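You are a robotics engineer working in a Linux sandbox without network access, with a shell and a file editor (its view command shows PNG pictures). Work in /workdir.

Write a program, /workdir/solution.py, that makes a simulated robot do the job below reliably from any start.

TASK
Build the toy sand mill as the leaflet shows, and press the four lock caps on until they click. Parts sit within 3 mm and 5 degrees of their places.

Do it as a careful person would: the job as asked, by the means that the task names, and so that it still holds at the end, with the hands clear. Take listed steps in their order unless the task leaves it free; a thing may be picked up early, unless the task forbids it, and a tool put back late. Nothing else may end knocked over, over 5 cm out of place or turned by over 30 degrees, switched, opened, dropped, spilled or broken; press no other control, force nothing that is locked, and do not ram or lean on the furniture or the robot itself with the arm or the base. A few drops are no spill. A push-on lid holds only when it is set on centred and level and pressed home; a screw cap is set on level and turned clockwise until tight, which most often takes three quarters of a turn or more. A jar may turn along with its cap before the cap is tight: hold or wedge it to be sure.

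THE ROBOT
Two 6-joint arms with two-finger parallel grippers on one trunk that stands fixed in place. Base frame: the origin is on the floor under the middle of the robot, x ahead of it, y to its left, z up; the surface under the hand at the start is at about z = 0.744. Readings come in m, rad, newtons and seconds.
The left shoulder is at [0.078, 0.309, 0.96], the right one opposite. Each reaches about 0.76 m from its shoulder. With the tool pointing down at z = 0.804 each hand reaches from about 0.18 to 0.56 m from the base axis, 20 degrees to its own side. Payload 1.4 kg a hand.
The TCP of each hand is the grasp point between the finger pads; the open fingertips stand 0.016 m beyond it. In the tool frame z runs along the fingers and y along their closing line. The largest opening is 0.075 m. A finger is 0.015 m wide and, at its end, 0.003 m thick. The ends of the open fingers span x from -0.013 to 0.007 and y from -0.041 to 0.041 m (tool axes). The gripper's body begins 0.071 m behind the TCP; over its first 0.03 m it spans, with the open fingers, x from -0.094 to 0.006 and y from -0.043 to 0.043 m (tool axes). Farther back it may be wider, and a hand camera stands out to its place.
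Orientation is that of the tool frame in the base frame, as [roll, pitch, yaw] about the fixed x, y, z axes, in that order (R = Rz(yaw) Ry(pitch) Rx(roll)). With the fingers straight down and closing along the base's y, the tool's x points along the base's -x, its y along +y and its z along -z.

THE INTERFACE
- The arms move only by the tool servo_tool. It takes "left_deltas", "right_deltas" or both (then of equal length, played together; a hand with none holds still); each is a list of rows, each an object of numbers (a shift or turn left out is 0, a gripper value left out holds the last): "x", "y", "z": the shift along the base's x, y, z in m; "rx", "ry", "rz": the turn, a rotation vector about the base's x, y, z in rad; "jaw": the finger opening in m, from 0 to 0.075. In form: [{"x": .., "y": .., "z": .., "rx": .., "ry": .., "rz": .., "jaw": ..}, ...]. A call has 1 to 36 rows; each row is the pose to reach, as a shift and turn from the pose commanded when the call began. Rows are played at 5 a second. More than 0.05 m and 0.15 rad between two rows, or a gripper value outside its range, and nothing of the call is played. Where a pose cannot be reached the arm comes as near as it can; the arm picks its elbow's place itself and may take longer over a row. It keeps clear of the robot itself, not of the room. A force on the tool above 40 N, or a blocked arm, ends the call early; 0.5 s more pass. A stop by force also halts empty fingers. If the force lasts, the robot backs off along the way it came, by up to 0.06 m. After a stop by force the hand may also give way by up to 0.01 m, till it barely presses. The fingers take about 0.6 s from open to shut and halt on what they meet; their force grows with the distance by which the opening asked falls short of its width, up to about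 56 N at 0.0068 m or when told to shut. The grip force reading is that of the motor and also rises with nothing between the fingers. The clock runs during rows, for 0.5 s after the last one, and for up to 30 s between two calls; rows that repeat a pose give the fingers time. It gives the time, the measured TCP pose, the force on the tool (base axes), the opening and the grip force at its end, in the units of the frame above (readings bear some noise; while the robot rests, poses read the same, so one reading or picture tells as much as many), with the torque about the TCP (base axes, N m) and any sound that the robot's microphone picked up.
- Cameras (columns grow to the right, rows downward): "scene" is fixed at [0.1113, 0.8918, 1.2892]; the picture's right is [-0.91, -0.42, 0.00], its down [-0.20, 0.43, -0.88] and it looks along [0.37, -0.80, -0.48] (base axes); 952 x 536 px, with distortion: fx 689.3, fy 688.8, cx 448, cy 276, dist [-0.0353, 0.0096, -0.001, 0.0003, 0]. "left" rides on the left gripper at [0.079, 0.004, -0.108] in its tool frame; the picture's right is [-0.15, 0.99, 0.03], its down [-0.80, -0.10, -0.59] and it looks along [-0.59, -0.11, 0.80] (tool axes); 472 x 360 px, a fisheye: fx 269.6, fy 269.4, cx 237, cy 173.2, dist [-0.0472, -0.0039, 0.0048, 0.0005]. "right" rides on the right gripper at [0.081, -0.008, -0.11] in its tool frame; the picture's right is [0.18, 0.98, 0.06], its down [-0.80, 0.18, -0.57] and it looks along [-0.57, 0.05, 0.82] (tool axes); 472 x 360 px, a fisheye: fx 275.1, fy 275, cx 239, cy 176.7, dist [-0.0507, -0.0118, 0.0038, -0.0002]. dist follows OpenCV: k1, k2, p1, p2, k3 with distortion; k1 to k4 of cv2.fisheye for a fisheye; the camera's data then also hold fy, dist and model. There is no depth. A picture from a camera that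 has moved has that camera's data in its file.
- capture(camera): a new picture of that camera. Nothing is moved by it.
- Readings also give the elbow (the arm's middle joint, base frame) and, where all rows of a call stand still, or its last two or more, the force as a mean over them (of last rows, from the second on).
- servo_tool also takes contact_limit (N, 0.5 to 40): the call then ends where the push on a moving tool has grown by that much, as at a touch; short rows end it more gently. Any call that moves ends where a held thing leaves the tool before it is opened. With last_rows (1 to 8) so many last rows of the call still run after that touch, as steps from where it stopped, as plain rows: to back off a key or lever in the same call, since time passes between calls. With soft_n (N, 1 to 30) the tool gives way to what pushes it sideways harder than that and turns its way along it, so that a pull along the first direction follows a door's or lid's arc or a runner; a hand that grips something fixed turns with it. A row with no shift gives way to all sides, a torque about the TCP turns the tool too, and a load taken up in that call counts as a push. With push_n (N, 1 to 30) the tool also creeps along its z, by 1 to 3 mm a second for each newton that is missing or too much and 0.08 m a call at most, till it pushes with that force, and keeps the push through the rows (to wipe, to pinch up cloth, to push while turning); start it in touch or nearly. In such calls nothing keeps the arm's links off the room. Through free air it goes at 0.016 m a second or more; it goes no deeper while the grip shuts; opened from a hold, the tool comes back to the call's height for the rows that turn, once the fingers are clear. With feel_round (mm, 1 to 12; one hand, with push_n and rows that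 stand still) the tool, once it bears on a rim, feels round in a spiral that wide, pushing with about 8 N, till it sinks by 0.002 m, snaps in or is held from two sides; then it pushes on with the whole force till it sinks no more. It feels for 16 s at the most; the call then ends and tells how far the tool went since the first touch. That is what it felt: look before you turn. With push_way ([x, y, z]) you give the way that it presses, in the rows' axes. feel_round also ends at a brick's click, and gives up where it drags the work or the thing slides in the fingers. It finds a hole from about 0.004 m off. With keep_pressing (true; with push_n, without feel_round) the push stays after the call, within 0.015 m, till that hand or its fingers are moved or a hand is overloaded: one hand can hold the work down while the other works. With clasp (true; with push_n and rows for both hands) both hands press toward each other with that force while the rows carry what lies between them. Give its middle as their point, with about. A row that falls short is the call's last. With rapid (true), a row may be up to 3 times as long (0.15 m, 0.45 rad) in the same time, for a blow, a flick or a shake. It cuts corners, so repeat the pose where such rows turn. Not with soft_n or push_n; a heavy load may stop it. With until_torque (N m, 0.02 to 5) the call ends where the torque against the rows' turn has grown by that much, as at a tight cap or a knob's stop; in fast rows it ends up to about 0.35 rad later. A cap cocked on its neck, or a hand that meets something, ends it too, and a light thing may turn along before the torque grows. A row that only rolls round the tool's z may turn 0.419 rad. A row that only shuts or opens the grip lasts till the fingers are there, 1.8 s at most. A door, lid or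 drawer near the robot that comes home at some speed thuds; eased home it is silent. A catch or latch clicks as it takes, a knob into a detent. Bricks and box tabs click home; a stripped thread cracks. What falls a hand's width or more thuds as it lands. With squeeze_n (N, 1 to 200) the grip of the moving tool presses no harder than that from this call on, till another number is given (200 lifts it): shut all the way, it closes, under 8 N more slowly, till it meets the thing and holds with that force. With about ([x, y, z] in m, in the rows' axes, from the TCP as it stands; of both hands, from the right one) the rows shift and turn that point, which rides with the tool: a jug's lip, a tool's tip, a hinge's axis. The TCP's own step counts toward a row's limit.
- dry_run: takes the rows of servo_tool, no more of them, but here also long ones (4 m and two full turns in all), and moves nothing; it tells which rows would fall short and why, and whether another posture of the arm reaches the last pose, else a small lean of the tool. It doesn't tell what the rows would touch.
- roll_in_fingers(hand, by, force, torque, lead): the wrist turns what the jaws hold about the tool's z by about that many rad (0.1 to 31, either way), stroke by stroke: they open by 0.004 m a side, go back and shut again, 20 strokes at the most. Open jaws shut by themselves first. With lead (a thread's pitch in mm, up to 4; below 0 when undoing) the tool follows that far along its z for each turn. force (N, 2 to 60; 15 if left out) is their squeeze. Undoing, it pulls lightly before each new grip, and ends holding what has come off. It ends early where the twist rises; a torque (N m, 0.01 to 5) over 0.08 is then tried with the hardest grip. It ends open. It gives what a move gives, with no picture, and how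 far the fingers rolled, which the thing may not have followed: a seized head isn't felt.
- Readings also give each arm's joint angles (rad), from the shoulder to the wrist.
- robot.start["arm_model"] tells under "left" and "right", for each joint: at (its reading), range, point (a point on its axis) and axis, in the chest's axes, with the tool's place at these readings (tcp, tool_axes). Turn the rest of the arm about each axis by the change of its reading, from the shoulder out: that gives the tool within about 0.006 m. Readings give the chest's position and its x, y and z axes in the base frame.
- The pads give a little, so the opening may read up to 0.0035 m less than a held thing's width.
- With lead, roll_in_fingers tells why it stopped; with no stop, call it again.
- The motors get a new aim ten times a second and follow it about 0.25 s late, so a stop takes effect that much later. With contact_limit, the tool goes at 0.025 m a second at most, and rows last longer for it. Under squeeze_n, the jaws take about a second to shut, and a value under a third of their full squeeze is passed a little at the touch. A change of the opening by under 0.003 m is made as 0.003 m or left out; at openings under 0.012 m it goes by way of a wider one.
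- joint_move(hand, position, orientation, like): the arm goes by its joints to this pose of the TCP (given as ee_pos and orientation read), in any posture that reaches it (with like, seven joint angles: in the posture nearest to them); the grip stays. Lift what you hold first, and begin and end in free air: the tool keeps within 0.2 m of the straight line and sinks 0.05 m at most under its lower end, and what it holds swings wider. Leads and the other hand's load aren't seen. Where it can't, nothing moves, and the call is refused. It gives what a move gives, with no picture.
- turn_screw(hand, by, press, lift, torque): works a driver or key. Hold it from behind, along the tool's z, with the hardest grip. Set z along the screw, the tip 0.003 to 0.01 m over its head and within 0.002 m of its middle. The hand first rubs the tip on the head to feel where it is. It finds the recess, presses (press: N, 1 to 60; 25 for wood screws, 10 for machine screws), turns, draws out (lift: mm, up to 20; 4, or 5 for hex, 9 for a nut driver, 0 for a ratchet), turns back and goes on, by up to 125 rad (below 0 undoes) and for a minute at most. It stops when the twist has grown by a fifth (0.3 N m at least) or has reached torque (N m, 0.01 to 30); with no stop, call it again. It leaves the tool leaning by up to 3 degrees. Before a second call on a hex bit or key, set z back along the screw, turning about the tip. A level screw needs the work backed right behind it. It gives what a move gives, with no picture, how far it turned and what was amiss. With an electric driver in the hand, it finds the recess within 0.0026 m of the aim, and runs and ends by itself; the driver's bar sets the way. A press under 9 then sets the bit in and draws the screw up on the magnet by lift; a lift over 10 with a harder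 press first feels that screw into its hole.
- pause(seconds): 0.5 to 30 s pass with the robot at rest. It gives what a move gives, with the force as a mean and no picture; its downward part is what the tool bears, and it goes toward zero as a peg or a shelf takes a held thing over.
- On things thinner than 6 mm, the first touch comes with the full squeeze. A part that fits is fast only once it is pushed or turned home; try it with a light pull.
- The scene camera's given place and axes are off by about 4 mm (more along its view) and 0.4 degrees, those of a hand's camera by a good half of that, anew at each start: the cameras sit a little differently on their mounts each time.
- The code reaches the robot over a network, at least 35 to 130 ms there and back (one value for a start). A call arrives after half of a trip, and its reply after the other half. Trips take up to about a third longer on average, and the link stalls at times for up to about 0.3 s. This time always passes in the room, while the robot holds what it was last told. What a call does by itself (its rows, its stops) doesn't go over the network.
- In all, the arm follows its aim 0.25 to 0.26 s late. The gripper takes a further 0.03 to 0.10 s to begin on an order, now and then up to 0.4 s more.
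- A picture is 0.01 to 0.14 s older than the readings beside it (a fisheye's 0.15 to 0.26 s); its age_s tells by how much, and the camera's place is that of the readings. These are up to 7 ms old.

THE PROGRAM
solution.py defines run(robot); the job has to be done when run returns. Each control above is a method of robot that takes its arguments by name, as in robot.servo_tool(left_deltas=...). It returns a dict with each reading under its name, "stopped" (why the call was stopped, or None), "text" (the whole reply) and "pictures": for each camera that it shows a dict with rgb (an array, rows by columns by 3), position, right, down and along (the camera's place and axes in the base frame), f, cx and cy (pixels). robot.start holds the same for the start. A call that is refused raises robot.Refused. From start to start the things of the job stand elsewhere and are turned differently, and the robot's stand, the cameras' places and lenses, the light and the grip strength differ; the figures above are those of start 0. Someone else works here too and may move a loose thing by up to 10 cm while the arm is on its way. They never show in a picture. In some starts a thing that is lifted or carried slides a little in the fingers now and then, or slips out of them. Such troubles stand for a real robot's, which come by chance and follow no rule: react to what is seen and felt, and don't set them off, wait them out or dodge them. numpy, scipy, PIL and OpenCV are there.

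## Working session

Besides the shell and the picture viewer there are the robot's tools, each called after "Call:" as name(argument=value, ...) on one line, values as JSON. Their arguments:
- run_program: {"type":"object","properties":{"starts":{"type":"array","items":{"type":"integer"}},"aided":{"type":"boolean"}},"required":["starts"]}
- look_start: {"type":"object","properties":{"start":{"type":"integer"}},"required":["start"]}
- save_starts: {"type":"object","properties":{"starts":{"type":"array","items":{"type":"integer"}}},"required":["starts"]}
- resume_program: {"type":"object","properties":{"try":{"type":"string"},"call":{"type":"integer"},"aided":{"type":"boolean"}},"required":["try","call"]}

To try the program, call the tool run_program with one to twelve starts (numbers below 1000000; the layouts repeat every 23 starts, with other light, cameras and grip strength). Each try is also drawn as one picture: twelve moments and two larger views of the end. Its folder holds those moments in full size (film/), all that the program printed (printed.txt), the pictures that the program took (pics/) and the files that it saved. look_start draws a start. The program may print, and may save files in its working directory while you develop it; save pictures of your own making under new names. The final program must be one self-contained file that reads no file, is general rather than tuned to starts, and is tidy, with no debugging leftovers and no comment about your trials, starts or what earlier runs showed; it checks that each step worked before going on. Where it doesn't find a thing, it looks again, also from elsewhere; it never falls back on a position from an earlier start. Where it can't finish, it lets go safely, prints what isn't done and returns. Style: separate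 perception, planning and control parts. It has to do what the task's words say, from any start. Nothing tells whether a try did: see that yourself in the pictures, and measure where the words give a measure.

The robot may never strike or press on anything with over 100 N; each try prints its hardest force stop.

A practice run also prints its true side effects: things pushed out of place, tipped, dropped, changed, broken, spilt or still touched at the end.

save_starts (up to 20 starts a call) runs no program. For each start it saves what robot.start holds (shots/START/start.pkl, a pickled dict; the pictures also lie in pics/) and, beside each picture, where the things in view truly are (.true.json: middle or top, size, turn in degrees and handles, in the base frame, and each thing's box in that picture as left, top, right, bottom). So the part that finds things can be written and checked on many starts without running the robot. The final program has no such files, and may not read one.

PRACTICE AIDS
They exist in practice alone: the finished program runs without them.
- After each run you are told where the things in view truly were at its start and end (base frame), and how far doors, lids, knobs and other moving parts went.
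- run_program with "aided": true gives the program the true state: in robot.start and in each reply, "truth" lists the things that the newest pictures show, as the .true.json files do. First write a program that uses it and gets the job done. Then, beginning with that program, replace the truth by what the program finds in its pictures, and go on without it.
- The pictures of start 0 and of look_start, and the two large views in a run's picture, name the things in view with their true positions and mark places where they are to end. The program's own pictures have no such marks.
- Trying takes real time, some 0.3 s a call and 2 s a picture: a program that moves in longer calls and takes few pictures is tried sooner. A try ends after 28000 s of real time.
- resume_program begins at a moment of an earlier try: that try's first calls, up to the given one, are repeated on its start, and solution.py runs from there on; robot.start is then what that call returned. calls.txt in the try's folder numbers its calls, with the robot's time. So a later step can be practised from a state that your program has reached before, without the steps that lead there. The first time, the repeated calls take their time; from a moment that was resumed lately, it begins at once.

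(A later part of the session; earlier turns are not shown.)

```bash
cd /workdir && cat src/e_plan.py
```

```text
# ======================================================================================
# Planning: where the parts belong
# ======================================================================================

class Seat:
    """A part's place in the mill: its spot over the base (mm), and the points of other seats that carry it."""

    ENTRY = {"short": PIN_HEIGHT, "tall": PIN_HEIGHT, "deck": PIN_HEIGHT, "cap": PIN_HEIGHT - DECK_THICKNESS,
             "big": 14.0, "small": 14.0, "hopper": SPOUT_HEIGHT, "sieve": HOPPER_HEIGHT - LEDGE_HEIGHT}

    def __init__(self, kind, spot, anchors):
        self.kind, self.spot, self.anchors, self.part = kind, np.array(spot, float), anchors, None
        self.entry = self.ENTRY.get(kind, 0) * MM

    def nominal(self, world):
        return world.where(world.base) @ pose(self.spot * MM * world.scale)

    def actual(self, world):
        """The pose that fits the carrying parts as they really stand."""
        T, size = self.nominal(world), MM * world.scale
        if any(seat.part is None for seat, _ in self.anchors):
            return T
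        wanted = np.array([(x, y, self.spot[2]) - self.spot for _, (x, y) in self.anchors]) * size
        found = np.array([apply(inverse(T) @ world.where(seat.part), point + (self.spot - seat.spot) * size)
                          for (seat, _), point in zip(self.anchors, wanted)])
        a, b = wanted - wanted.mean(0), found - found.mean(0)
        turn = rot(EZ * math.atan2(np.cross(a, b)[:, 2].sum(), (a * b).sum() + 1e-9))
        return T @ pose(found.mean(0) - turn @ wanted.mean(0), turn)

    def offset(self, world, part):
        """Distance and angle between a part and this seat, leaving out turns that don't matter."""
        T = inverse(self.actual(world)) @ world.where(part)
        axes = [1] if self.kind in WHEELS else [2] if self.kind in ROUND else [0, 1, 2]
        return np.linalg.norm(T[:3, 3]), math.acos(min(np.abs(np.diag(T)[axes]).min(), 1))


def leaflet(base):
    """The seats in the order of the leaflet's steps."""
    ground = Seat("base", (0, 0, 0), [])
    ground.part = base
    seats, below, z = [], {1: ground, -1: ground}, PLATE_HEIGHT
    for frame, wheel in zip(FRAMES, WHEELS):
        below = {j: Seat(frame, (0, j * PIN_Y, z), [(below[j], (i * PIN_X, j * PIN_Y)) for i in (1, -1)]) for j in below}
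        axle = Seat(wheel, (0, 0, z + BAR_TOP[frame] + AXLE_RADIUS), [(below[j], (0, j * PIN_Y)) for j in below])
        seats += [below[1], below[-1], axle]
        z += POST_HEIGHT[frame]
    pins = [(below[j], (i * PIN_X, j * PIN_Y)) for i, j in CORNERS]
    deck = Seat("deck", (0, 0, z), pins)
    caps = [Seat("cap", (x, y, z + DECK_THICKNESS), [(frame, (x, y))]) for frame, (x, y) in pins]
    hopper = Seat("hopper", (0, 0, z + COLLAR_TOP - SPOUT_HEIGHT), [(deck, (0, 0))])
    return seats + [deck] + caps + [hopper, Seat("sieve", hopper.spot + LEDGE_HEIGHT * EZ, [(hopper, (0, 0))])]


def symmetries(kind):
    count = 24 if kind in ROUND else 2
    return np.array([pose(turn=rot(EZ * 2 * math.pi * k / count)) for k in range(count)])


# ======================================================================================
# Planning: room to move
# ======================================================================================

class Obstacles:
    """The table, the robot's trunk and some parts, as points."""

    FAR = 0.03
    TRUNK = np.array([(x, y, z) for y in np.arange(-0.44, 0.441, 0.01)
                      for x, z in [(0.16, 0.78), (0.16, 0.8), (0.16, 0.82), (0.16, 0.84)]
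                      + [(x, 0.86) for x in np.arange(0.06, 0.161, 0.02)]])

    def __init__(self, world, poses):
        self.world, self.table = world, world.table_height
        self.points = np.vstack([self.TRUNK] + [apply(T, self.skin(part) * world.scale) for part, T in poses.items()])
        self.tree = cKDTree(self.points)

    @staticmethod
    def skin(part):
        skin = part.shape.skin
        if part.kind == "hopper":
            return skin[(skin[:, 2] < (HOPPER_HEIGHT - 1) * MM) | (np.hypot(*skin.T[:2]) > (HOPPER_RADIUS - 2) * MM)]
        return skin

    def distance(self, shape, T, scale=1.0):
        near = self.tree.query_ball_point(apply(T, shape.centre * scale), shape.radius * scale + self.FAR)
        local = apply(inverse(T), self.points[near]) / scale
        local = local[((local > shape.low - self.FAR) & (local < shape.high + self.FAR)).all(1)]
        return min(shape.distance(local).min() * scale, self.FAR) if len(local) else self.FAR

    def height(self, shape, T, scale=1.0):
        return (shape.corners @ T[2, :3]).min() * scale + T[2, 3] - self.table

    def finger_room(self, tool, opening):
        return min(self.distance(SHAPES["finger+"], tool @ pose(EY * opening / 2)),
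                   self.distance(SHAPES["finger-"], tool @ pose(-EY * opening / 2)))

    def room(self, hand, tool, opening, q=None):
        """The least distance between the arm and the obstacles; its bulky bodies count as 4 mm nearer."""
        arm = self.world.arms[hand]
        read, points, _ = arm.kin.chain(arm.rough_joints(tool) if q is None else q)
        elbow, wrist, centre = apply(tool @ inverse(read), points[2:5])
        bodies = [("palm", tool), ("bracket", tool), ("wrist", pose(wrist, turning(EZ, centre - wrist))),
                  ("link", pose(elbow, turning(EZ, wrist - elbow)))]
        bulk = min(min(self.distance(SHAPES[kind], T) - 0.004, self.height(SHAPES[kind], T)) for kind, T in bodies)
        return min(bulk, self.finger_room(tool, opening))


def joint_line(a, b, step=0.07):
    return list(np.linspace(a, b, int(np.abs((b - a) * [1, 1, 1, 0.7, 0.6, 0.5]).max() / step) + 2)[1:])


def route(world, hand, goal, opening):
    """Joint angles along a way to the goal's joint angles: up, across and down, as low as is safe."""
    arm, start = world.arms[hand], world.postures[hand].joints
    obstacles = Obstacles(world, {part: world.where(part) for part in world.known() if part.holder != hand})
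    load = [(part.shape, part.node.guess().T) for part in world.known() if part.holder == hand]

    def room(q):
        tool = arm.tool(q).T
        rooms = [obstacles.room(hand, tool, opening, q), tool[2, 3] - 0.02 - obstacles.table]
        for shape, T in load:
            rooms += [obstacles.distance(shape, tool @ T, world.scale), obstacles.height(shape, tool @ T, world.scale)]
        return min(rooms)

    def rise(q, height):
        way, T = [q], arm.kin.forward(q)
        while T[2, 3] < height - 0.01:
            T = shifted(T, 0.02 * EZ)
            q = arm.kin.inverse(T)
            way.append(np.clip(q, arm.kin.LOW + 0.06, arm.kin.HIGH - 0.06))
        return way

    best = (-np.inf, None)
    lowest = min(arm.kin.forward(q)[2, 3] for q in (start, goal))
    for height in np.arange(lowest, max(lowest, obstacles.table + 0.36) + 0.01, 0.04):
        up, down = rise(start, height), rise(goal, height)[::-1]
        across = joint_line(up[-1], down[0])
        least = min(room(q) for q in [up[-1]] + across)
        best = max(best, (least, up[1:] + across + down[1:]), key=lambda b: b[0])
        if least > 0.022:
            break
    return best[1]


# ======================================================================================
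# Planning: how to hold a part, and where to take it
# ======================================================================================

Hold = collections.namedtuple("Hold", "T width cost")
Move = collections.namedtuple("Move", "cost part hand hold goal final")
PICK_SLACK, RELEASE_SLACK, WIDEST, PAD_GIVE = 0.02, 0.011, 0.075, 0.001


def handles(kind):
    """Places to grip (mm): point, axis, whether it is round about that axis, width, the tips' overlap, and cost."""
    if kind in FRAMES:
        yield (0, 0, BAR_TOP[kind] - 6), EY, False, 9.5, 11, 0.0
        for side in (1, -1):
            yield (side * PIN_X, 0, POST_HEIGHT[kind] - 8), EZ, True, 2 * POST_RADIUS, 14, 2.0
    elif kind in WHEELS:
        yield (0, 0, 0), EY, False, 2 * DRUM_HALF, -5 - DRUM_RADIUS[kind] / 4, 0.0
        for side in (1, -1):
            yield (0, side * 38, 0), EY, True, 2 * AXLE_RADIUS, 8, 8.0
    elif kind == "hopper":
        for x, y in unit(circle(1, 24)):
            yield ((HOPPER_RADIUS - 1) * x, (HOPPER_RADIUS - 1) * y, HOPPER_HEIGHT), np.array([x, y, 0]), False, 2.2, 5.8, 0.0
    else:
        height, radius, overlap = {"deck": (COLLAR_TOP - 4, COLLAR_RADIUS, 8.5), "sieve": (15, KNOB_RADIUS, 8.5),
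                                   "cap": (8, CAP_RADIUS, 5)}[kind]
        yield (0, 0, height), EZ, True, 2 * radius, overlap, 0.0


def holds(kind, turn, scale):
    """Ways to hold a part that is turned like this, with a level closing line. The tool poses are in its frame."""
    found, up = [], turn[2]
    for point, axis, is_round, width, overlap, cost in handles(kind):
        if not is_round:
            lines = [axis, -axis] if abs(axis @ up) < 0.4 else []
        elif abs(axis @ up) > 0.9:
            lines = [rot(axis * k * math.pi / 12) @ EX for k in range(24)]
        else:
            lines = [unit(np.cross(axis, up)) * side for side in (1, -1)]
        for y, tilt in itertools.product(lines, np.radians([-30, -15, 0, 10, 20, 30, 38, 45, 50, 55, 60, 65])):
            down, cos, sin = unit(y * (up @ y) - up), math.cos(tilt), math.sin(tilt)
            back = skew(y) @ down
            x, z = cos * back + sin * down, cos * down - sin * back
            if overlap < 0:
                tip = overlap * z
            else:
                tip = 6 * z + (overlap - 6 * cos - TIP_HALF * abs(sin)) * down
            T = pose((np.array(point) * scale + tip - TIP_LENGTH * z) * MM, np.array([x, y, z]).T)
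            found.append(Hold(T, width * MM * scale, cost))
    return found


class Planner:
    """Chooses the next move for a part, held or not, among others that stand at given poses."""

    RELAY_COST = 2.0

    def __init__(self, world, part, poses, free_spots):
        self.world, self.part, self.T, self.free_spots = world, part, poses[part], free_spots
        self.others = Obstacles(world, {other: T for other, T in poses.items() if other is not part})
        self.own = Obstacles(world, {part: np.eye(4)})
        self.rooms, self.fits = {}, {}
        if part.holder in HANDS:
            hold = Hold(inverse(part.node.guess().T), world.postures[part.holder].gap + PAD_GIVE, 0.0)
            self.hands, self.options, self.fits[id(hold)] = [part.holder], [hold], (hold, True)
        else:
            self.hands, self.options = HANDS, holds(part.kind, self.T[:3, :3], world.scale)

    def effort(self, hand, tools, weight=1.0):
        """The cost of reaching a stack of tool poses from above; it grows near limits and with odd tilts."""
        arm = self.world.arms[hand]
        q = arm.rough_joints(tools)
        slack = np.minimum(arm.kin.slack(q), arm.kin.slack(arm.rough_joints(pose(0.03 * EZ) @ tools)) + 0.02)
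        tilt = np.degrees(np.arctan2(-tools[..., 2, 0], -tools[..., 2, 2]))
        cost = (np.maximum(0.35 - slack, 0) / 0.2) ** 2 + weight * ((tilt - 20) / 22) ** 2 + 0.1 * q[..., 5] ** 2
        cost += 0.5 * q[..., 4] ** 2 + 2 * np.maximum(q[..., 2] - 2.3, 0) + 0.4 * np.maximum(1.3 - q[..., 2], 0)
        return np.where(slack > 0.06, cost, np.inf)

    def squeeze(self, hand, hold, tool, slack):
        """The cost of how narrow it is around the arm with this hold."""
        if id(hold) not in self.fits:
            self.fits[id(hold)] = hold, (self.own.finger_room(hold.T, hold.width + 0.005) > 0.0005
                                         and self.own.distance(SHAPES["palm"], hold.T) > 0.002)
        if not self.fits[id(hold)][1]:
            return np.inf
        key = (hand, slack, (tool.round(4) + 0.0).tobytes())
        if key not in self.rooms:
            opening, room = hold.width + slack, np.inf
            for lift in (0.004, 0.022, 0.045):
                if room > 0.002:
                    room = min(room, self.others.room(hand, shifted(tool, lift * EZ), opening))
            self.rooms[key] = room
        room = self.rooms[key]
        return (max(0.01 - room, 0) / 0.004) ** 2 if room > 0.002 else np.inf

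    def best_holds(self, hand, options, places, count):
        """The cheapest holds that work at all places. A place is (its alternative poses, finger slack, weight)."""
        tools = [poses[:, None] @ np.reshape([hold.T for hold in options], (-1, 4, 4)) for poses, _, _ in places]
        bound = sum(self.effort(hand, t, weight) + weight * np.array([hold.cost for hold in options])
                    for t, (_, _, weight) in zip(tools, places))
        found = []
        for variant, index in zip(*np.unravel_index(np.argsort(bound, axis=None), bound.shape)):
            cost = bound[variant, index]
            if cost >= (found[-1][0] if len(found) == count else np.inf):
                break
            for t, (_, slack, _) in zip(tools, places):
                if cost < np.inf:
                    cost += self.squeeze(hand, options[index], t[variant % len(t), index], slack)
            if cost < np.inf:
                found = sorted(found + [(cost, hand, options[index], variant)], key=lambda f: f[0])[:count]
        return found

    def first_holds(self, places, count):
        """Like best_holds, for either hand, beginning where the part is."""
        if self.part.holder not in HANDS:
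            places = [(self.T[None], PICK_SLACK, 0.3)] + places
        if not places:
            return [(0.0, self.part.holder, self.options[0], 0)]
        return [found for hand in self.hands for found in self.best_holds(hand, self.options, places, count)]

    def to_seat(self, T, regrip=False):
        """The first move of the cheapest way to this pose: straight there, or by a new grip on the way."""
        goals = T @ symmetries(self.part.kind)
        moves = [Move(cost + 99 * regrip, self.part, hand, hold, goals[variant], True)
                 for cost, hand, hold, variant in self.first_holds([(goals, RELEASE_SLACK, 1.0)], 1)]
        if not moves or min(move.cost for move in moves) > self.RELAY_COST + 0.5:
            options = holds(self.part.kind, np.eye(3), self.world.scale)
            endings = [e for h in HANDS for e in self.best_holds(h, options, [(T[None], RELEASE_SLACK, 1.0)], 4)]
            moves += self.relays(endings) if endings else []
        return min(moves, key=lambda move: move.cost, default=None)

    def relays(self, endings):
        """The cheapest move, if any, that sets the part down where one of these holds can be taken."""
        kind, starts = self.part.kind, self.first_holds([], 4 if self.T[2, 2] > 0.9 else 16)
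        stands, crowding = self.stands()
        if not starts or not len(stands):
            return []
        turns = symmetries(kind)[::3 if kind in ROUND else 1]
        endings = [(cost, hand, hold._replace(T=turn @ hold.T), 0) for cost, hand, hold, _ in endings for turn in turns]
        legs = [(choices, slack, np.array([cost + self.effort(hand, stands @ hold.T, 0.3) for cost, hand, hold, _ in choices]))
                for choices, slack in ((starts, RELEASE_SLACK), (endings, PICK_SLACK))]
        bound, best = crowding + legs[0][2].min(0) + legs[1][2].min(0), []
        for index in np.argsort(bound)[:150]:
            limit = best[0].cost - self.RELAY_COST if best else np.inf
            if bound[index] >= limit:
                break
            cost = bound[index]
            for choices, slack, costs in legs[::-1]:
                _, hand, hold, _ = choices[costs[:, index].argmin()]
                cost += self.squeeze(hand, hold, stands[index] @ hold.T, slack)
            if cost < limit:
                best = [Move(cost + self.RELAY_COST, self.part, hand, hold, stands[index], False)]
        return best

    def stands(self):
        """Poses in which the part could stand free on the table, and the cost of their nearness to other things."""
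        shape, scale = self.part.shape, self.world.scale
        radius = np.hypot(*shape.corners.T[:2]).max() * scale
        spots = self.free_spots[self.free_spots[:, 2] > radius + 0.015, :2]
        gaps = cKDTree(self.others.points[:, :2]).query(spots)[0] - radius
        spots, gaps = spots[gaps > 0.012], gaps[gaps > 0.012]
        to_mill = np.linalg.norm(spots - self.world.where(self.world.base)[:2, 3], axis=1)
        crowding = np.maximum(0.045 - gaps, 0) * 20 + np.maximum(0.16 + radius - to_mill, 0) * 10 + to_mill
        yaws = np.array([pose(turn=rot(EZ * yaw)) for yaw in np.radians(np.arange(0, 360, 20))])
        stands = np.tile(yaws, (len(spots), 1, 1, 1))
        stands[..., :3, 3] = level(spots, self.world.table_height - shape.low[2] * scale)[:, None]
        return stands.reshape(-1, 4, 4), np.repeat(crowding, len(yaws))
```

```bash
cd /workdir && cat src/f_control.py
```

```text
# ======================================================================================
# Control: moving soft, sticky arms
# ======================================================================================

class Setback(Exception):
    """Something didn't go as planned."""


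class Arm:
    """Moves one arm. Each joint's command leads it by the lag that its friction causes, which is learnt."""

    STIFFNESS = np.array([80.0, 80.0, 80.0, 10.0, 10.0, 10.0])
    LAG_PER_TORQUE = np.array([0, 2.1, 2.1, 5, 5, 0]) * 0.001
    SCATTER = np.array([2, 2.4, 3.2, 3.1, 3.1, 2.7]) * 0.001

    def __init__(self, rig, hand):
        self.rig, self.hand, self.model = rig, hand, rig.world.arms[hand]
        self.kin, start = self.model.kin, rig.robot.start
        self.commanded, self.joints = read_pose(start, hand), self.kin.joints(start)
        self.friction, self.bias, self.lessons = np.array([8, 6, 8, 13, 14, 14]) * 0.001, np.zeros(6), np.zeros(6)
        self.way, self.stuck, self.gripping = np.zeros(6), np.zeros(6), False
        self.read(start)

    def read(self, reply):
        joints = self.kin.joints(reply)
        travel = joints - self.joints
        self.way = np.clip(self.way + np.sign(travel) * np.maximum(np.abs(travel) - 0.001, 0) / 0.002, -1, 1)
        self.joints, self.gap = joints, reply[self.hand + "_finger_gap"]
        self.force = np.array(reply.get(self.hand + "_mean force") or reply[self.hand + "_force"])
        return Posture(joints, self.way, self.gap, self.gripping)

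    @property
    def tool(self):
        return self.model.tool(self.joints, self.way).T

    def lead(self, q, way):
        return self.bias + way * (self.friction + self.LAG_PER_TORQUE * np.abs(self.model.weight_torques(q)))

    def play(self, aims, jaw=None, **options):
        """Command these joint angles in turn."""
        poses, last = [self.commanded], self.kin.inverse(self.commanded)
        for aim in np.clip(aims, self.kin.LOW, self.kin.HIGH):
            step = difference(self.kin.forward(aim), poses[-1])
            count = int(max(np.linalg.norm(step[:3]) / 0.044, np.linalg.norm(step[3:]) / 0.135)) + 1
            poses += [self.kin.forward(q) for q in np.linspace(last, aim, count + 1)[1:]]
            last = aim
        for first in range(1, len(poses), 36):
            batch = poses[first:first + 36]
            rows = [dict(zip(("x", "y", "z", "rx", "ry", "rz"), difference(T, self.commanded).tolist())) for T in batch]
            if jaw is not None and not self.gripping:
                rows = [dict(row, jaw=float(min(jaw, WIDEST))) for row in rows]
            reply = self.rig.robot.servo_tool(**{self.hand + "_deltas": rows}, **options)
            self.rig.read(reply)
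            self.commanded = read_pose(reply, self.hand) if reply["stopped"] else batch[-1]
            if reply["stopped"]:
                raise Setback(reply["stopped"])

    def follow(self, path, jaw=None, free=True):
        """Take the joints along these angles. A move through free air teaches the friction."""
        aims, way, turned_at, last = [], np.zeros(6), self.joints, self.joints
        for q in path:
            new_way = np.where(np.abs(q - last) > 1e-5, np.sign(q - last), way)
            turned_at, way = np.where(new_way != way, last, turned_at), new_way
            aims += [last + 0.8 * self.lead(last, way)] * (not aims) + [q + self.lead(q, way)]
            last = q
        begin = self.joints
        self.play(aims[:-1] + [aims[-1] + self.stuck * (self.stuck * way > 0)] * 2, jaw)
        still = free * (np.abs(last - begin) > 0.001) * (np.abs(self.joints - begin) < 0.4 * np.abs(last - begin))
        self.stuck = still * way * np.clip(self.stuck * way + 0.6 * self.SCATTER, 0.6 * self.SCATTER, 0.008)
        taught = free * (np.abs(last - turned_at) > 0.012)
        self.lessons += taught
        lesson = taught * np.clip(last - self.joints, -0.01, 0.01) * np.maximum(1 / (self.lessons + 3), 0.1)
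        self.bias, self.friction = self.bias + lesson, self.friction + 0.7 * lesson * way

    def travel_to(self, q, jaw=None):
        """Go to these joint angles over everything, and ease in at the end."""
        path = [self.joints] + route(self.rig.world, self.hand, q, max(self.gap, jaw or 0))
        first = [path[0] + share * (path[1] - path[0]) for share in (0.15, 0.45)] * (len(path) > 2)
        self.follow(first + path[1:-1] + [q + share * (path[-2] - q) for share in (0.45, 0.15, 0)], jaw)

    def travel(self, T, jaw=None):
        self.travel_to(self.model.joints_for(T), jaw)

    def glide(self, T, pace=0.008, free=True):
        """Go straight and slowly to a near pose."""
        start, step = self.tool, difference(T, self.tool)
        count = int(max(np.linalg.norm(step[:3]) / pace, np.linalg.norm(step[3:]) / 0.04)) + 2
        path = [self.model.joints_for(moved(start, step * share)) for share in np.linspace(0, 1, count + 1)]
        end = self.model.joints_for(T, np.sign(path[-1] - path[-2]))
        blend = np.linspace(self.joints - path[0], end - path[-1], count + 1)
        self.follow((path + blend)[1:], free=free)

    def miss(self, T, focus):
        """Shift of a point on the tool, and turn, that are still needed to reach a pose."""
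        return difference(T @ pose(focus), self.tool @ pose(focus))

    def nudge(self, T, focus, weights, free=True):
        """A small, exact move. Every joint that moves adds scatter, so only the joints that pay are used."""
        error, best = self.miss(T, focus), (np.inf, None)
        J = self.kin.jacobian(self.joints, focus) * weights[:, None]
        noise = (J ** 2).sum(0) * self.SCATTER ** 2
        for used in map(np.array, itertools.product((0, 1), repeat=6)):
            solve = np.linalg.solve((J * used).T @ (J * used) + 1e-5 * np.eye(6), (J * used).T)
            rest = J @ solve @ (error * weights) - error * weights
            if used.any():
                best = min(best, (rest @ rest + noise @ used, solve), key=lambda b: b[0])
        start, q = self.kin.forward(self.joints) @ pose(focus), self.joints
        for _ in range(3):
            q = q + best[1] @ (difference(moved(start, error), self.kin.forward(q) @ pose(focus)) * weights)
        self.follow(np.linspace(self.joints, q, int(np.linalg.norm(error[:3]) / 0.004) + 3)[1:], free=free)

    def settle(self, T, focus, weights, tolerance):
        """Nudge until the weighted miss is within the tolerance."""
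        for _ in range(4):
            if np.linalg.norm(self.miss(T, focus) * weights) < tolerance:
                break
            self.nudge(T, focus, weights)
            dbg("     settle", self.miss(T, focus) * 1000)  # dev

    def press(self, force, focus, sink):
        """Press down through a point on the tool, and ease off. The force is plumb once that has sunk this far."""
        q = self.kin.inverse(shifted(self.kin.forward(self.joints), -sink * EZ))
        twist = -force * self.kin.jacobian(self.model.corrected(q, self.way)[0], focus)[2] / self.STIFFNESS
        twists = np.outer([0.25, 0.5, 0.75, 1, 1, 1, 1, 0.6, 0.3, 0.1], twist)
        self.play([q + twist + self.lead(q, 0.7 * np.tanh(twist / 0.01)) for twist in twists])

    def grip(self):
        self.play([self.joints + self.bias] * 5, 0.0)
        self.gripping = True

    def open(self, opening):
        self.gripping = False
        self.play([self.joints + self.bias] * 3, opening)


class Rig:
    """The robot's arms and cameras, tied to the world model."""

    def __init__(self, robot):
        self.robot, self.world, self.clicks = robot, World(robot.start), 0
        self.arms = {hand: Arm(self, hand) for hand in HANDS}
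        self.read(robot.start)

    def read(self, reply):
        self.world.advance({hand: arm.read(reply) for hand, arm in self.arms.items()})
        self.clicks += str(reply.get("heard")).count("click")

    def snap(self, camera):
        return Picture(camera, self.robot.capture(camera=camera)["pictures"][camera], self.world.postures)
```

```bash
cd /workdir && cat src/g_task.py
```

```text
# ======================================================================================
# The job: looking around
# ======================================================================================

class Scout:
    """Takes the cameras where they are needed, with one arm over the table at a time."""

    # Azimuth toward the robot's middle, reach, tilt and height of the tool.
    SURVEY = ((0.1, 0.26, 0.1, 0.24), (0.75, 0.28, 0.15, 0.24), (0.65, 0.42, 0.6, 0.24), (0.1, 0.4, 0.6, 0.24),
              (-0.5, 0.38, 0.5, 0.24))
    SEARCH = [(azimuth, reach, tilt, 0.29) for azimuth in (-1.0, -0.45, 0.1, 0.65, 1.1)
              for reach, tilt in ((0.22, 0.2), (0.44, 0.65))][:-1]
    PARKED = (-1.45, 0.2, 0.15, 0.27)

    def __init__(self, rig):
        self.rig, self.world = rig, rig.world
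        self.parked, self.free_spots = set(), np.zeros((0, 3))

    def lookout(self, hand, azimuth, reach, tilt, height):
        yaw = rot(EZ * azimuth * (-1 if hand == "left" else 1))
        position = self.rig.arms[hand].kin.origin * [1, 1, 0] + yaw @ [reach, 0, self.world.table_height + height]
        return pose(position, yaw @ rot(EY * (math.pi - tilt)))

    def go(self, hand, lookout):
        arm = self.rig.arms[hand]
        arm.travel_to(arm.kin.inverse(self.lookout(hand, *lookout)), WIDEST)

    def park(self, hand):
        if hand not in self.parked:
            self.go(hand, self.PARKED)
            self.parked.add(hand)

    def take_arm(self, hand):
        self.park(HANDS[hand == "left"])
        self.parked.discard(hand)
        return self.rig.arms[hand]

    def snap_from(self, hand, lookout):
        self.take_arm(hand)
        self.go(hand, lookout)
        return self.rig.snap(hand)

    def survey(self):
        """Map the table and calibrate the arms."""
        world, rig = self.world, self.rig
        pictures = [Picture(hand, rig.robot.start["pictures"][hand], world.postures) for hand in HANDS]
        for lookouts in (self.SURVEY, self.SEARCH):
            pictures += [self.snap_from(hand, lookout) for hand in HANDS for lookout in lookouts]
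            self.park(HANDS[-1])
            pictures.insert(0, rig.snap("scene"))
            make_map(world, pictures)
            for picture in pictures: dbg_picture(rig, picture, [])  # dev
            if world.base.known:
                self.free_spots = Finder(world, pictures).table_top()
                return

    def search(self, parts):
        """Look for lost parts from ever more places, beginning near where they last were."""
        world = self.world
        last = world.where(parts[0])[:2, 3]

        def detour(hand, lookout):
            return np.linalg.norm(apply(self.lookout(hand, *lookout), [-0.05, 0, 0.3])[:2] - last) + 0.1 * (hand in self.parked)

        lookouts, pictures = [(hand, lookout) for hand in HANDS for lookout in self.SEARCH], []
        while lookouts and not all(part.known for part in parts):
            lookouts.sort(key=lambda choice: -detour(*choice))
            new = [self.snap_from(*lookouts.pop())] + [self.rig.snap("scene") for _ in range(len(pictures) < 4)]
            for picture in new:
                world.observe(picture)
            pictures += new
            finder = Finder(world, pictures)
            for part in parts:
                if not part.known and finder.find(part, LEANS[part.kind], 0.8 if len(pictures) < 4 else 0.62):
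                    for picture in pictures:
                        world.observe(picture, [part])
            for picture in new: dbg_picture(self.rig, picture, parts)  # dev
        dbg("   searched", [(p.kind, p.known, world.where(p)[:3, 3] * 1000, round(world.where(p)[2, 2], 2)) for p in parts])  # dev

    def watch(self, cameras, parts):
        """Update the world from new pictures, and make sure that these parts are there."""
        pictures = [self.rig.snap(camera) for camera in cameras]
        lost = next(track(self.world, pictures, parts), None)
        for picture in pictures: dbg_picture(self.rig, picture, parts)  # dev
        if lost is not None:
            lost.known = False
            raise Setback(f"the {NAMES[lost.kind]} isn't where it was")


# ======================================================================================
# The job: building
# ======================================================================================

class Builder:
    """Works through the leaflet, one checked move at a time."""

    MOST_MOVES, MOST_TRIES = 60, 9
    SEATED = 0.0025, math.radians(4)
    DITHER = np.array([(0, 0, 0), (0, 0, 0), (0, 1, 0), (0, -1, 0), (1, 0, 0), (-1, 0, 0)]) * 0.0012
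    FORCES = {"cap": (6, 14, 22, 30, 36), "short": (5, 10), "tall": (5, 10), "deck": (4, 8)}

    def __init__(self, robot):
        self.rig = Rig(robot)
        self.world, self.scout = self.rig.world, Scout(self.rig)
        self.seats, self.tries = leaflet(self.world.base), collections.Counter()
        self.low_arm, self.picked_at, self.regrip = None, None, False

    def build(self):
        for _ in range(self.MOST_MOVES):
            try:
                self.back_off()
                dbg_checkpoint(self)  # dev
                seat = self.next_seat()
                move = self.plan(seat) if seat is not None and self.tries[seat] < self.MOST_TRIES else None
                if move is None:
                    return
                dbg_move(self, move)  # dev
                self.tries[seat] += 1
                self.carry_out(move, seat)
            except (Setback, self.rig.robot.Refused) as setback:
                print("Setback:", setback)
                dbg("SETBACK", setback)  # dev

    def next_seat(self):
        """The first empty seat, after a search for whatever is missing to fill it."""
        lost = [part for part in self.world.parts if part.built and not part.known]
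        if lost:
            self.scout.search(lost)
        for seat in self.seats:
            if seat.part in lost:
                seat.part.built, seat.part = False, None
        seat = next((seat for seat in self.seats if seat.part is None), None)
        lost = [part for part in self.world.parts if seat and part.kind == seat.kind and not part.known]
        if lost:
            self.scout.search(lost)
        return seat if self.world.base.known else None

    def plan(self, seat):
        world = self.world
        poses = {part: world.where(part) for part in world.known()}
        parts = [part for part in poses if part.holder in HANDS] or [p for p in poses if p.kind == seat.kind and not p.built]
        moves = [Planner(world, part, poses, self.scout.free_spots).to_seat(seat.actual(world), self.regrip) for part in parts]
        self.regrip = False
        return min(filter(None, moves), key=lambda move: (move.part.holder is None, move.cost), default=None)

    def carry_out(self, move, seat):
        turn = inverse(seat.actual(self.world)) @ move.goal
        arm = self.scout.take_arm(move.hand)
        if move.part.holder != move.hand:
            self.pick(arm, move.part, move.hold)
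        if move.final:
            self.fit(arm, move.part, seat, turn)
        else:
            self.set_down(arm, move.part, move.goal)

    def back_off(self):
        """After a setback: drop the belief in a grip that is gone, and rise clear of the work."""
        for hand, arm in self.rig.arms.items():
            part = self.world.held(hand)
            if part is not None and arm.gap < 0.0004:
                part.known = False
            if arm.gripping and self.world.held(hand) is None:
                arm.open(arm.gap + RELEASE_SLACK)
        arm, self.low_arm = self.low_arm, None
        if arm is not None:
            arm.glide(shifted(arm.tool, 0.04 * EZ), free=False)

    def pick(self, arm, part, hold):
        world, focus = self.world, 0.01 * EZ
        target = lambda lift: shifted(world.where(part) @ hold.T, lift * EZ)
        planned = target(0)
        arm.travel(target(0.045), hold.width + PICK_SLACK)
        self.scout.watch([arm.hand], [part])
        if np.linalg.norm(difference(target(0), planned) * [1, 1, 1, 0.05, 0.05, 0.05]) > 0.008:
            raise Setback(f"the {NAMES[part.kind]} has moved")
        self.low_arm = arm
        arm.glide(target(0.002))
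        self.scout.watch([arm.hand], [part])
        dbg("   seen", arm.miss(target(0), focus) * 1000)  # dev
        if np.linalg.norm(arm.miss(target(0), focus)[:3]) > 0.012:
            raise Setback(f"the fingers don't get to the {NAMES[part.kind]}")
        arm.settle(target(0), focus, np.array([1, 1, 1.3, 0.04, 0.04, 0.03]), 0.0016)
        T, self.picked_at = world.where(part), arm.tool
        arm.grip()
        dbg("   gap %.1f of %.1f" % (arm.gap * 1000, hold.width * 1000))  # dev
        if arm.gap < 0.0004 or abs(arm.gap + PAD_GIVE - hold.width) > 0.004:
            raise Setback(f"the fingers missed the {NAMES[part.kind]}")
        across = arm.tool[:3, 1]
        world.attach(part, arm.hand, shifted(T, across * (across @ (arm.tool - T @ hold.T)[:3, 3])), pivot=focus)
        arm.glide(shifted(arm.tool, 0.03 * EZ), free=False)
        self.low_arm = None
        before = part.node.guess().T  # dev
        self.scout.watch([arm.hand, "scene"], [part])
        dbg("   in hand", difference(part.node.guess().T, before) * 1000, "gap %.1f" % (arm.gap * 1000))  # dev

    def set_down(self, arm, part, goal):
        world, target = self.world, goal @ inverse(part.node.guess().T)
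        arm.travel(shifted(target, 0.025 * EZ))
        self.low_arm = arm
        arm.glide(shifted(target, -0.001 * EZ), 0.005, free=False)
        T = world.where(part)
        arm.open(arm.gap + RELEASE_SLACK)
        world.lay(part, pose(T[:3, 3], goal[:3, :3]))
        self.back_off()
        self.scout.watch([arm.hand], [part])

    def fit(self, arm, part, seat, turn):
        """Put the held part into its seat, let go, and see that it sits there."""
        world, name = self.world, NAMES[part.kind]
        watched = [part, world.base] + [below.part for below, _ in seat.anchors]
        watch = lambda: self.scout.watch([arm.hand, "scene"], watched)
        target = lambda offset: seat.actual(world) @ pose(offset) @ turn @ inverse(part.node.guess().T)
        arm.travel(target((seat.entry + 0.025) * EZ))
        planned = target(0 * EZ)
        for dither in self.DITHER:
            watch()
            if np.linalg.norm(difference(target(0 * EZ), planned) * [1, 1, 1, 0.06, 0.06, 0.06]) > 0.008:
                raise Setback(f"the {name} or its seat has shifted")
            self.low_arm = arm
            if self.insert(arm, part, seat, lambda lift: target(dither + lift * EZ), watch):
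                break
            arm.glide(shifted(arm.tool, 0.018 * EZ), free=False)
            self.shake(watched)
        else:
            self.regrip = True
            raise Setback(f"the {name} doesn't go in")
        T = world.where(part)
        arm.open(arm.gap + PAD_GIVE + RELEASE_SLACK)
        world.attach(part, world.base, T, 2.0)
        self.shake(watched)
        self.back_off()
        watch()
        dbg("   RESULT", difference(world.where(part), seat.nominal(world) @ turn) * 1000, np.array(seat.offset(world, part)) * [1000, 57.3]); dbg_truth(self, part)  # dev
        if np.any(np.greater(seat.offset(world, part), self.SEATED)):
            raise Setback(f"the {name} doesn't sit right")
        seat.part, part.built = part, True

    def insert(self, arm, part, seat, target, watch):
        """Line the part up just over its seat, lower it and press. Tells whether it went home."""
        focus = part.node.guess().T[:3, 3]
        weights = np.array([1, 1, 0.3, 0.03, 0.03, 0.005 if part.kind in ROUND else 0.04])
        hover, clicks = seat.entry + 0.003, self.rig.clicks
        arm.glide(target(hover + 0.001))
        for _ in range(4):
            arm.settle(target(hover), focus, weights, 0.0009)
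            watch()
            dbg("   seen", arm.miss(target(hover), focus) * 1000)  # dev
            if np.linalg.norm(arm.miss(target(hover), focus) * weights) < 0.0012:
                break
        arm.nudge(target(0), focus, weights, free=False)
        dbg("   in", arm.miss(target(0), focus) * 1000, arm.force)  # dev
        height = lambda: -arm.miss(target(0), focus)[2]
        for force in self.FORCES.get(part.kind, (3,)):
            if np.linalg.norm(arm.miss(target(0), focus)[:2]) > 0.004 or (force > 6 and height() > seat.entry - 0.003):
                return False
            arm.press(force, focus, np.clip(height(), 0, 0.004))
            dbg("   push", force, arm.miss(target(0), focus) * 1000, arm.force)  # dev
            if self.rig.clicks > clicks or (part.kind != "cap" and height() < 0.002):
                return True
        return height() < 0.0035

    @staticmethod
    def shake(parts):
        """Parts that have touched each other may have moved a little."""
        for part in set(parts):
            part.node.loosen(part.play() * (0.25 if part.holder is None else 0.5))
```

```bash
cd /workdir && cat src/x_log.py src/x_dbg.py src/x_run.py; cat ed.py d.sh
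```

```text
import pickle, time, os, sys, threading, faulthandler
class Logged:
    """Development wrapper that records each call and kills a run that hangs."""
    LIMIT = 3000
    def __init__(self, robot):
        self.r = robot; self.start = robot.start; self.Refused = robot.Refused
        self.f = open('log.pkl', 'wb'); self.n = 0; self.t0 = self.last = time.time()
        self.put('start', {}, robot.start)
        threading.Thread(target=self.dog, daemon=True).start()
    def dog(self):
        while time.time() - self.last < 300 and time.time() - self.t0 < self.LIMIT + 120: time.sleep(2)
        print('WATCHDOG', flush=True); faulthandler.dump_traceback(open('hang.txt', 'w')); os._exit(3)
    def put(self, name, kw, out):
        o = dict(out); o['pictures'] = {c: dict(p, rgb=cv2.imencode('.png', p['rgb'])[1]) for c, p in (out.get('pictures') or {}).items()}
        pickle.dump((name, kw, o), self.f); self.f.flush(); self.n += 1
    def __getattr__(self, name):
        fn = getattr(self.r, name)
        def call(**kw):
            if time.time() - self.t0 > self.LIMIT: raise SystemError('time limit of the dev run')
            t = time.time(); out = fn(**kw); out['wall'] = time.time() - t; self.last = time.time()
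            self.put(name, kw, out); self.out = out
            odd = [l for l in out['text'].split('\n') if not l.startswith(('left_', 'right_', 'chest ', 'time:', 'left joints allow', 'right joints allow', 'taken'))]
            if odd and name != 'capture' and 'DBG' in globals(): dbg('      !!', self.n - 1, odd)
            return out
        return call

np.set_printoptions(precision=1, suppress=True, linewidth=200)
def dbg(*a): print(*a, flush=True, file=DBG)
def dbg_picture(rig, pic, watched):
    w = rig.world; now = w.postures; w.postures = pic.postures; cam, th = w.view(pic); w.postures = now
    B = [(kd, inverse(pic.camera) @ cam @ T if kd in KIT else T, s) for kd, T, s in w.bodies(th)]
    ol = Outline(pic, B, range(len(B))); k = 2; im = cv2.resize(pic.rgb, None, fx=k, fy=k, interpolation=cv2.INTER_CUBIC)
    for p in ol.pixel: cv2.circle(im, tuple(((p + .5) * k * 16 - 8).astype(int).tolist()), 12, (0, 255, 255), -1, cv2.LINE_AA, 4)
    rig.npic = getattr(rig, 'npic', 0) + 1; os.makedirs('o', exist_ok=True)
    if pic.name == 'scene' and watched:
        im = cv2.getRectSubPix(im, (944, 720), tuple(map(float, 2 * pic.locate(w.where(watched[0])[None, :3, 3])[0])))
    cv2.imwrite('o/%03d.jpg' % rig.npic, im[:, :, ::-1], [1, 85])
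    dbg('      pic', rig.npic, pic.name, ' '.join('%s %d/%.2f' % (p.kind, *pic.matches.get(p, (0, 0))) for p in dict.fromkeys(watched)))
def dbg_move(b, m):
    t = b.world.where(m.part) @ m.hold.T
    dbg('MOVE', m.part.kind, m.hand, 'tilt %.0f' % np.degrees(np.arctan2(-t[2, 0], -t[2, 2])), 'width %.0f' % (m.hold.width * 1000), 'final' if m.final else 'relay', 'cost %.1f' % m.cost, b.world.where(m.part)[:3, 3] * 1000, '->', m.goal[:3, 3] * 1000, 'call', b.rig.robot.n - 1, 'wall %.0f cpu %.0f' % (time.time() - b.rig.robot.t0, time.process_time()))
def dbg_truth(b, part):
    th = b.rig.robot.out.get('truth')
    if not th: return
    base = [t for t in th if t['name'] == 'mill base']; c = b.world.where(part)[:3, 3]
    own = sorted((t for t in th if t['name'] == NAMES[part.kind]), key=lambda t: np.linalg.norm(t['centre'][:2] - c[:2]))
    if base and own:
        B = pose(base[0]['centre'][:2] + [base[0]['foot_top_z'][0]], rot(EZ * np.radians(base[0]['yaw']))); t = own[0]
        dbg('   TRUTH', apply(inverse(B), t['centre']) * 1000 / b.world.scale, 'z', (np.array(t['foot_top_z']) - B[2, 3]) * 1000 / b.world.scale, 'yaw', wrap(t['yaw'] - base[0]['yaw'], 180), 'tilt', t['tilt'], 'base', base[0]['centre'], base[0]['yaw'])
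def dbg_checkpoint(b):
    r = b.rig.robot; b.rig.robot = None; os.makedirs('ck', exist_ok=True)
    class P(pickle.Pickler):
        def persistent_id(self, o):
            if isinstance(o, Shape): return 'S' + [k for k, v in SHAPES.items() if v is o][0]
            if isinstance(o, type) and globals().get(o.__name__) is o: return 'C' + o.__name__
    with open('ck/%d.pkl' % (r.n - 1), 'wb') as f: P(f).dump(b)
    b.rig.robot = r
def load_checkpoint(path):
    class U(pickle.Unpickler):
        def persistent_load(self, k): return SHAPES[k[1:]] if k[0] == 'S' else globals()[k[1:]]
    return U(open(path, 'rb')).load()
def run(robot):
    global DBG
    DBG = open('dbg.txt', 'w')
    robot = Logged(robot)
    try:
        if robot.start['time'] > 0:
            path = open('/workdir/resume.txt').read().strip()
            b = load_checkpoint(path); b.rig.robot = robot; robot.n += int(os.path.basename(path)[:-4]); b.rig.read(robot.start)
        else:
            b = Builder(robot); b.scout.survey()
            dbg('missing', [p.kind for p in b.world.parts if not p.known], 'scale %.4f' % b.world.scale)
        b.build()
        for h in HANDS: b.scout.park(h)
        dbg('DONE' if all(s.part for s in b.seats) else 'NOT DONE')
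    except Exception:
        import traceback; dbg(traceback.format_exc()); print('crash')
    dbg('END wall %.0f cpu %.0f' % (time.time() - robot.t0, time.process_time()))
def sub(path,a,b,n=1):
    path='/workdir/src/'+path
    s=open(path).read();assert s.count(a)>=1,(path,a);assert n==0 or s.count(a)==1,('many',a);open(path,'w').write(s.replace(a,b))
def between(path,a,b,new):
    """Replace from the start of a up to (not including) b; b None = to the end."""
    path='/workdir/src/'+path
    s=open(path).read();i=s.index(a);j=len(s) if b is None else s.index(b,i+1);open(path,'w').write(s[:i]+new+s[j:])
#!/bin/bash
# d.sh run [grep -v pattern]
grep -Ev "${2:-^$}" runs/$1*/dbg.txt | sed 's/  */ /g' | cut -c1-${W:-190}
```

```bash
cd /workdir && sed -n 305,345p src/d_world.py; ls runs; cat lib.py tools.py t15.py
```

```text
            trusted = share > 0.4 and len(residual) >= 6 and owner not in ignored
            if is_part:
                own = chain[:, owner.node.index] * owner.play()
                misfits[owner] = trusted * (pull @ own) @ np.linalg.solve(own.T @ h @ own + np.eye(6), pull @ own)
                picture.matches[owner] = (len(residual), share)
            if trusted:
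                H += chain.T @ h @ chain
                g += chain.T @ pull
        return H, g, misfits

    def shared_error(self, picture, kind, T):
        """Covariance of the error that all edges of one body have in common."""
        shape = SHAPES[kind]
        centre = apply(T, shape.centre)
        pixels = self.BLUR.get(PAINT.get(kind, "dark"), 0.15)
        shift = math.hypot(pixels * np.linalg.norm(centre) / picture.focal[0], 0.00007)
        about = np.eye(8)
        about[:6, :6] = adjoint(pose(centre))
        return about * np.square([shift] * 3 + [shift / shape.radius] * 3 + [0.001, pixels]) @ about.T

    def replay(self, pictures):
        """Estimate everything anew from these pictures, beginning at the present best guess."""
        now = self.postures
        self.P = self.first_doubt * 0.1
        for part in self.known():
            self.lay(part, self.where(part))
        for picture in pictures:
            self.observe(picture)
        self.advance(now)
        return self


# ======================================================================================
# Perception: finding parts on the table
# ======================================================================================

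class Finder:
    """Looks for parts that aren't known yet in pictures whose cameras' poses are."""

    def __init__(self, world, pictures):
        self.world, self.pictures = world, pictures
003_start9
004_start0
005_start0
005_start10
005_start3
007_start0
008_start3
008_start6
009_start2
009_start3
009_start4
009_start6
009_start7
009_start9
import os
os.environ['OMP_NUM_THREADS']=os.environ['OPENBLAS_NUM_THREADS']='1'
from tools import *
import time
for f in sorted(glob.glob('/workdir/src/[a-h]_*.py')):
    if 'dev' not in f: exec(compile(open(f).read(),f,'exec'))
KIND={v:k for k,v in NAMES.items()}
LAY=pickle.load(open('/workdir/layouts.pkl','rb'));LAY[11]=LAY[34]
def truth_parts(things):
    things=[t for t in things if t['name'] in KIND]
    z=np.mean([t['centre'][2]-t['size'][2]/2 for t in things]);s=[t['size'][0] for t in things if t['name']=='mill base'][0]/0.182
    return [(KIND[t['name']],pose(t['centre'][:2]+[t['centre'][2] if 'wheel' in t['name'] else z],rot(EZ*np.radians(t['yaw'])))) for t in things],z,s
def compare(w,lay):
    parts,z,s=truth_parts(LAY[lay%23]);A=[];B=[];Y=[]
    for p in w.known():
        T=w.where(p);t=min((t for k,t in parts if k==p.kind),key=lambda t:np.linalg.norm(t[:3,3]-T[:3,3]))
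        A.append(complex(*T[:2,3]));B.append(complex(*t[:2,3]));Y.append(0 if p.kind in ROUND else np.degrees(wrap(heading(T)-heading(t),np.pi)))
    A,B=np.array(A),np.array(B);c=np.polyfit(A,B,1);e=np.abs(np.polyval(c,A)-B)*1000
    return 'missing %s dz %.1f ds %.4f gauge %.1fmm %.4f worst %.1f mm (%s) yaw %.1f'%([p.kind for p in w.parts if not p.known],(w.table_height-z)*1000,w.scale-s,np.abs((A-B).mean())*1000,abs(c[0]),e.max(),w.known()[e.argmax()].kind,np.abs(Y).max())
def overlay(w,pic,k=2):
    now=w.postures;w.postures=pic.postures;cam,th=w.view(pic);w.postures=now
    B=[(kd,inverse(pic.camera)@cam@T if kd in KIT else T,s) for kd,T,s in w.bodies(th)]
    return draw(pic,B,k)
def draw(pic,B,k=2):
    ol=Outline(pic,B,range(len(B)));im=cv2.resize(pic.rgb,None,fx=k,fy=k,interpolation=cv2.INTER_CUBIC)
    for p in ol.pixel: cv2.circle(im,tuple(((p+.5)*k*16-8).astype(int).tolist()),14,(0,255,255),-1,cv2.LINE_AA,4)
    return im
class Replay:
    """Feeds logged replies to a checkpointed builder."""
    def __init__(s,run,call):
        import pickle
        exec(open('/workdir/src/x_dbg.py').read(),globals());globals()['DBG']=sys.stdout
        s.dir=glob.glob(f'/workdir/runs/{run}')[0];s.L=loadq(s.dir+'/log.pkl');s.b=load_checkpoint(f'{s.dir}/ck/{call}.pkl');s.n=call;s.w=s.b.world
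    def next(s):
        while True:
            s.n+=1;n,kw,o=s.L[s.n]
            if n=='capture': d=o['pictures'][kw['camera']];return Picture(kw['camera'],dict(d,rgb=cv2.imdecode(d['rgb'],1)),s.w.postures)
            for h in HANDS:
                if 'jaw' in kw.get(h+'_deltas',[{}])[0]: s.b.arms[h].gripping=kw[h+'_deltas'][0]['jaw']==0
            s.b.rig.read(o)
    def part(s,kind): return [p for p in s.w.parts if p.kind==kind]
import pickle, cv2, numpy as np, glob, sys
np.set_printoptions(precision=4,suppress=True,linewidth=200)
def load(path):
    if not path.endswith('.pkl'): path=glob.glob(f'/workdir/runs/{path}*')[0]+'/log.pkl'
    out=[]
    with open(path,'rb') as f:
        while True:
            try: n,kw,o=pickle.load(f)
            except Exception: break
            for c,p in o.get('pictures',{}).items(): p['rgb']=cv2.imdecode(p['rgb'],1)
            out.append((n,kw,o))
    return out
def grid(ims,n,path='/workdir/v/a.jpg',size=None,rgb=True):
    if size: ims=[cv2.resize(i,size,interpolation=cv2.INTER_CUBIC if size[0]>i.shape[1] else cv2.INTER_AREA) for i in ims]
    ims=list(ims)
    while len(ims)%n: ims.append(ims[0]*0)
    g=np.vstack([np.hstack(ims[i:i+n]) for i in range(0,len(ims),n)])
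    cv2.imwrite(path,g[:,:,::-1] if rgb else g,[1,92])
def loadq(path):
    if not path.endswith('.pkl'): path=glob.glob(f'/workdir/runs/{path}')[0]+'/log.pkl'
    out=[]
    with open(path,'rb') as f:
        while True:
            try: out.append(pickle.load(f))
            except Exception: break
    return out
from lib import *
def mkworld(l,dx=0):
    st=pickle.load(open(f'shots/0/start.pkl','rb'));w=World(st)
    w.advance({h:Posture(w.arms[h].kin.joints(st),np.zeros(6),0.075,False) for h in HANDS})
    parts,z,s=truth_parts(LAY[l]);w.x[w.size_index]=s-1;w.x[w.table.index[2]]=z-0.742
    for k,T in parts: w.lay([p for p in w.parts if p.kind==k and not p.known][0],shifted(T,[dx,0,0]))
    P=np.array([w.where(p)[:2,3] for p in w.parts]);lo,hi=P.min(0)-0.05,P.max(0)+0.03
    g=np.array(list(itertools.product(np.arange(lo[0],hi[0],0.03),np.arange(lo[1],hi[1],0.03))))
    return w,np.c_[g,np.minimum(g-lo,hi-g).min(1)]
def desc(m,T):
    t=T@m.hold.T;return '%s%d%s%s(%.0f)'%(m.hand[0].upper(),round(np.degrees(np.arctan2(-t[2,0],-t[2,2]))),'p' if m.hold.cost else '','' if m.final else '>',m.cost)
if __name__=='__main__':
  for l in map(int,sys.argv[2:]) if sys.argv[2:] else range(23):
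    w,spots=mkworld(l,float(sys.argv[1]));poses={p:w.where(p) for p in w.parts};out=[];t=time.time();done=set()
    for seat in leaflet(w.base):
        s=''
        for k in range(4):
            ms=[Planner(w,p,poses,spots).to_seat(seat.nominal(w)) for p in w.parts if p.kind==seat.kind and p not in done];ms=[m for m in ms if m]
            if not ms: s+='NONE';p=[p for p in w.parts if p.kind==seat.kind and p not in done][0];poses[p]=seat.nominal(w);done.add(p);break
            m=min(ms,key=lambda m:m.cost);s+=desc(m,poses[m.part]);poses[m.part]=m.goal
            if m.final: done.add(m.part);break
        out.append(seat.kind[:2]+':'+s)
    print(l,'%.0fs'%(time.time()-t),' '.join(out),flush=True)
```

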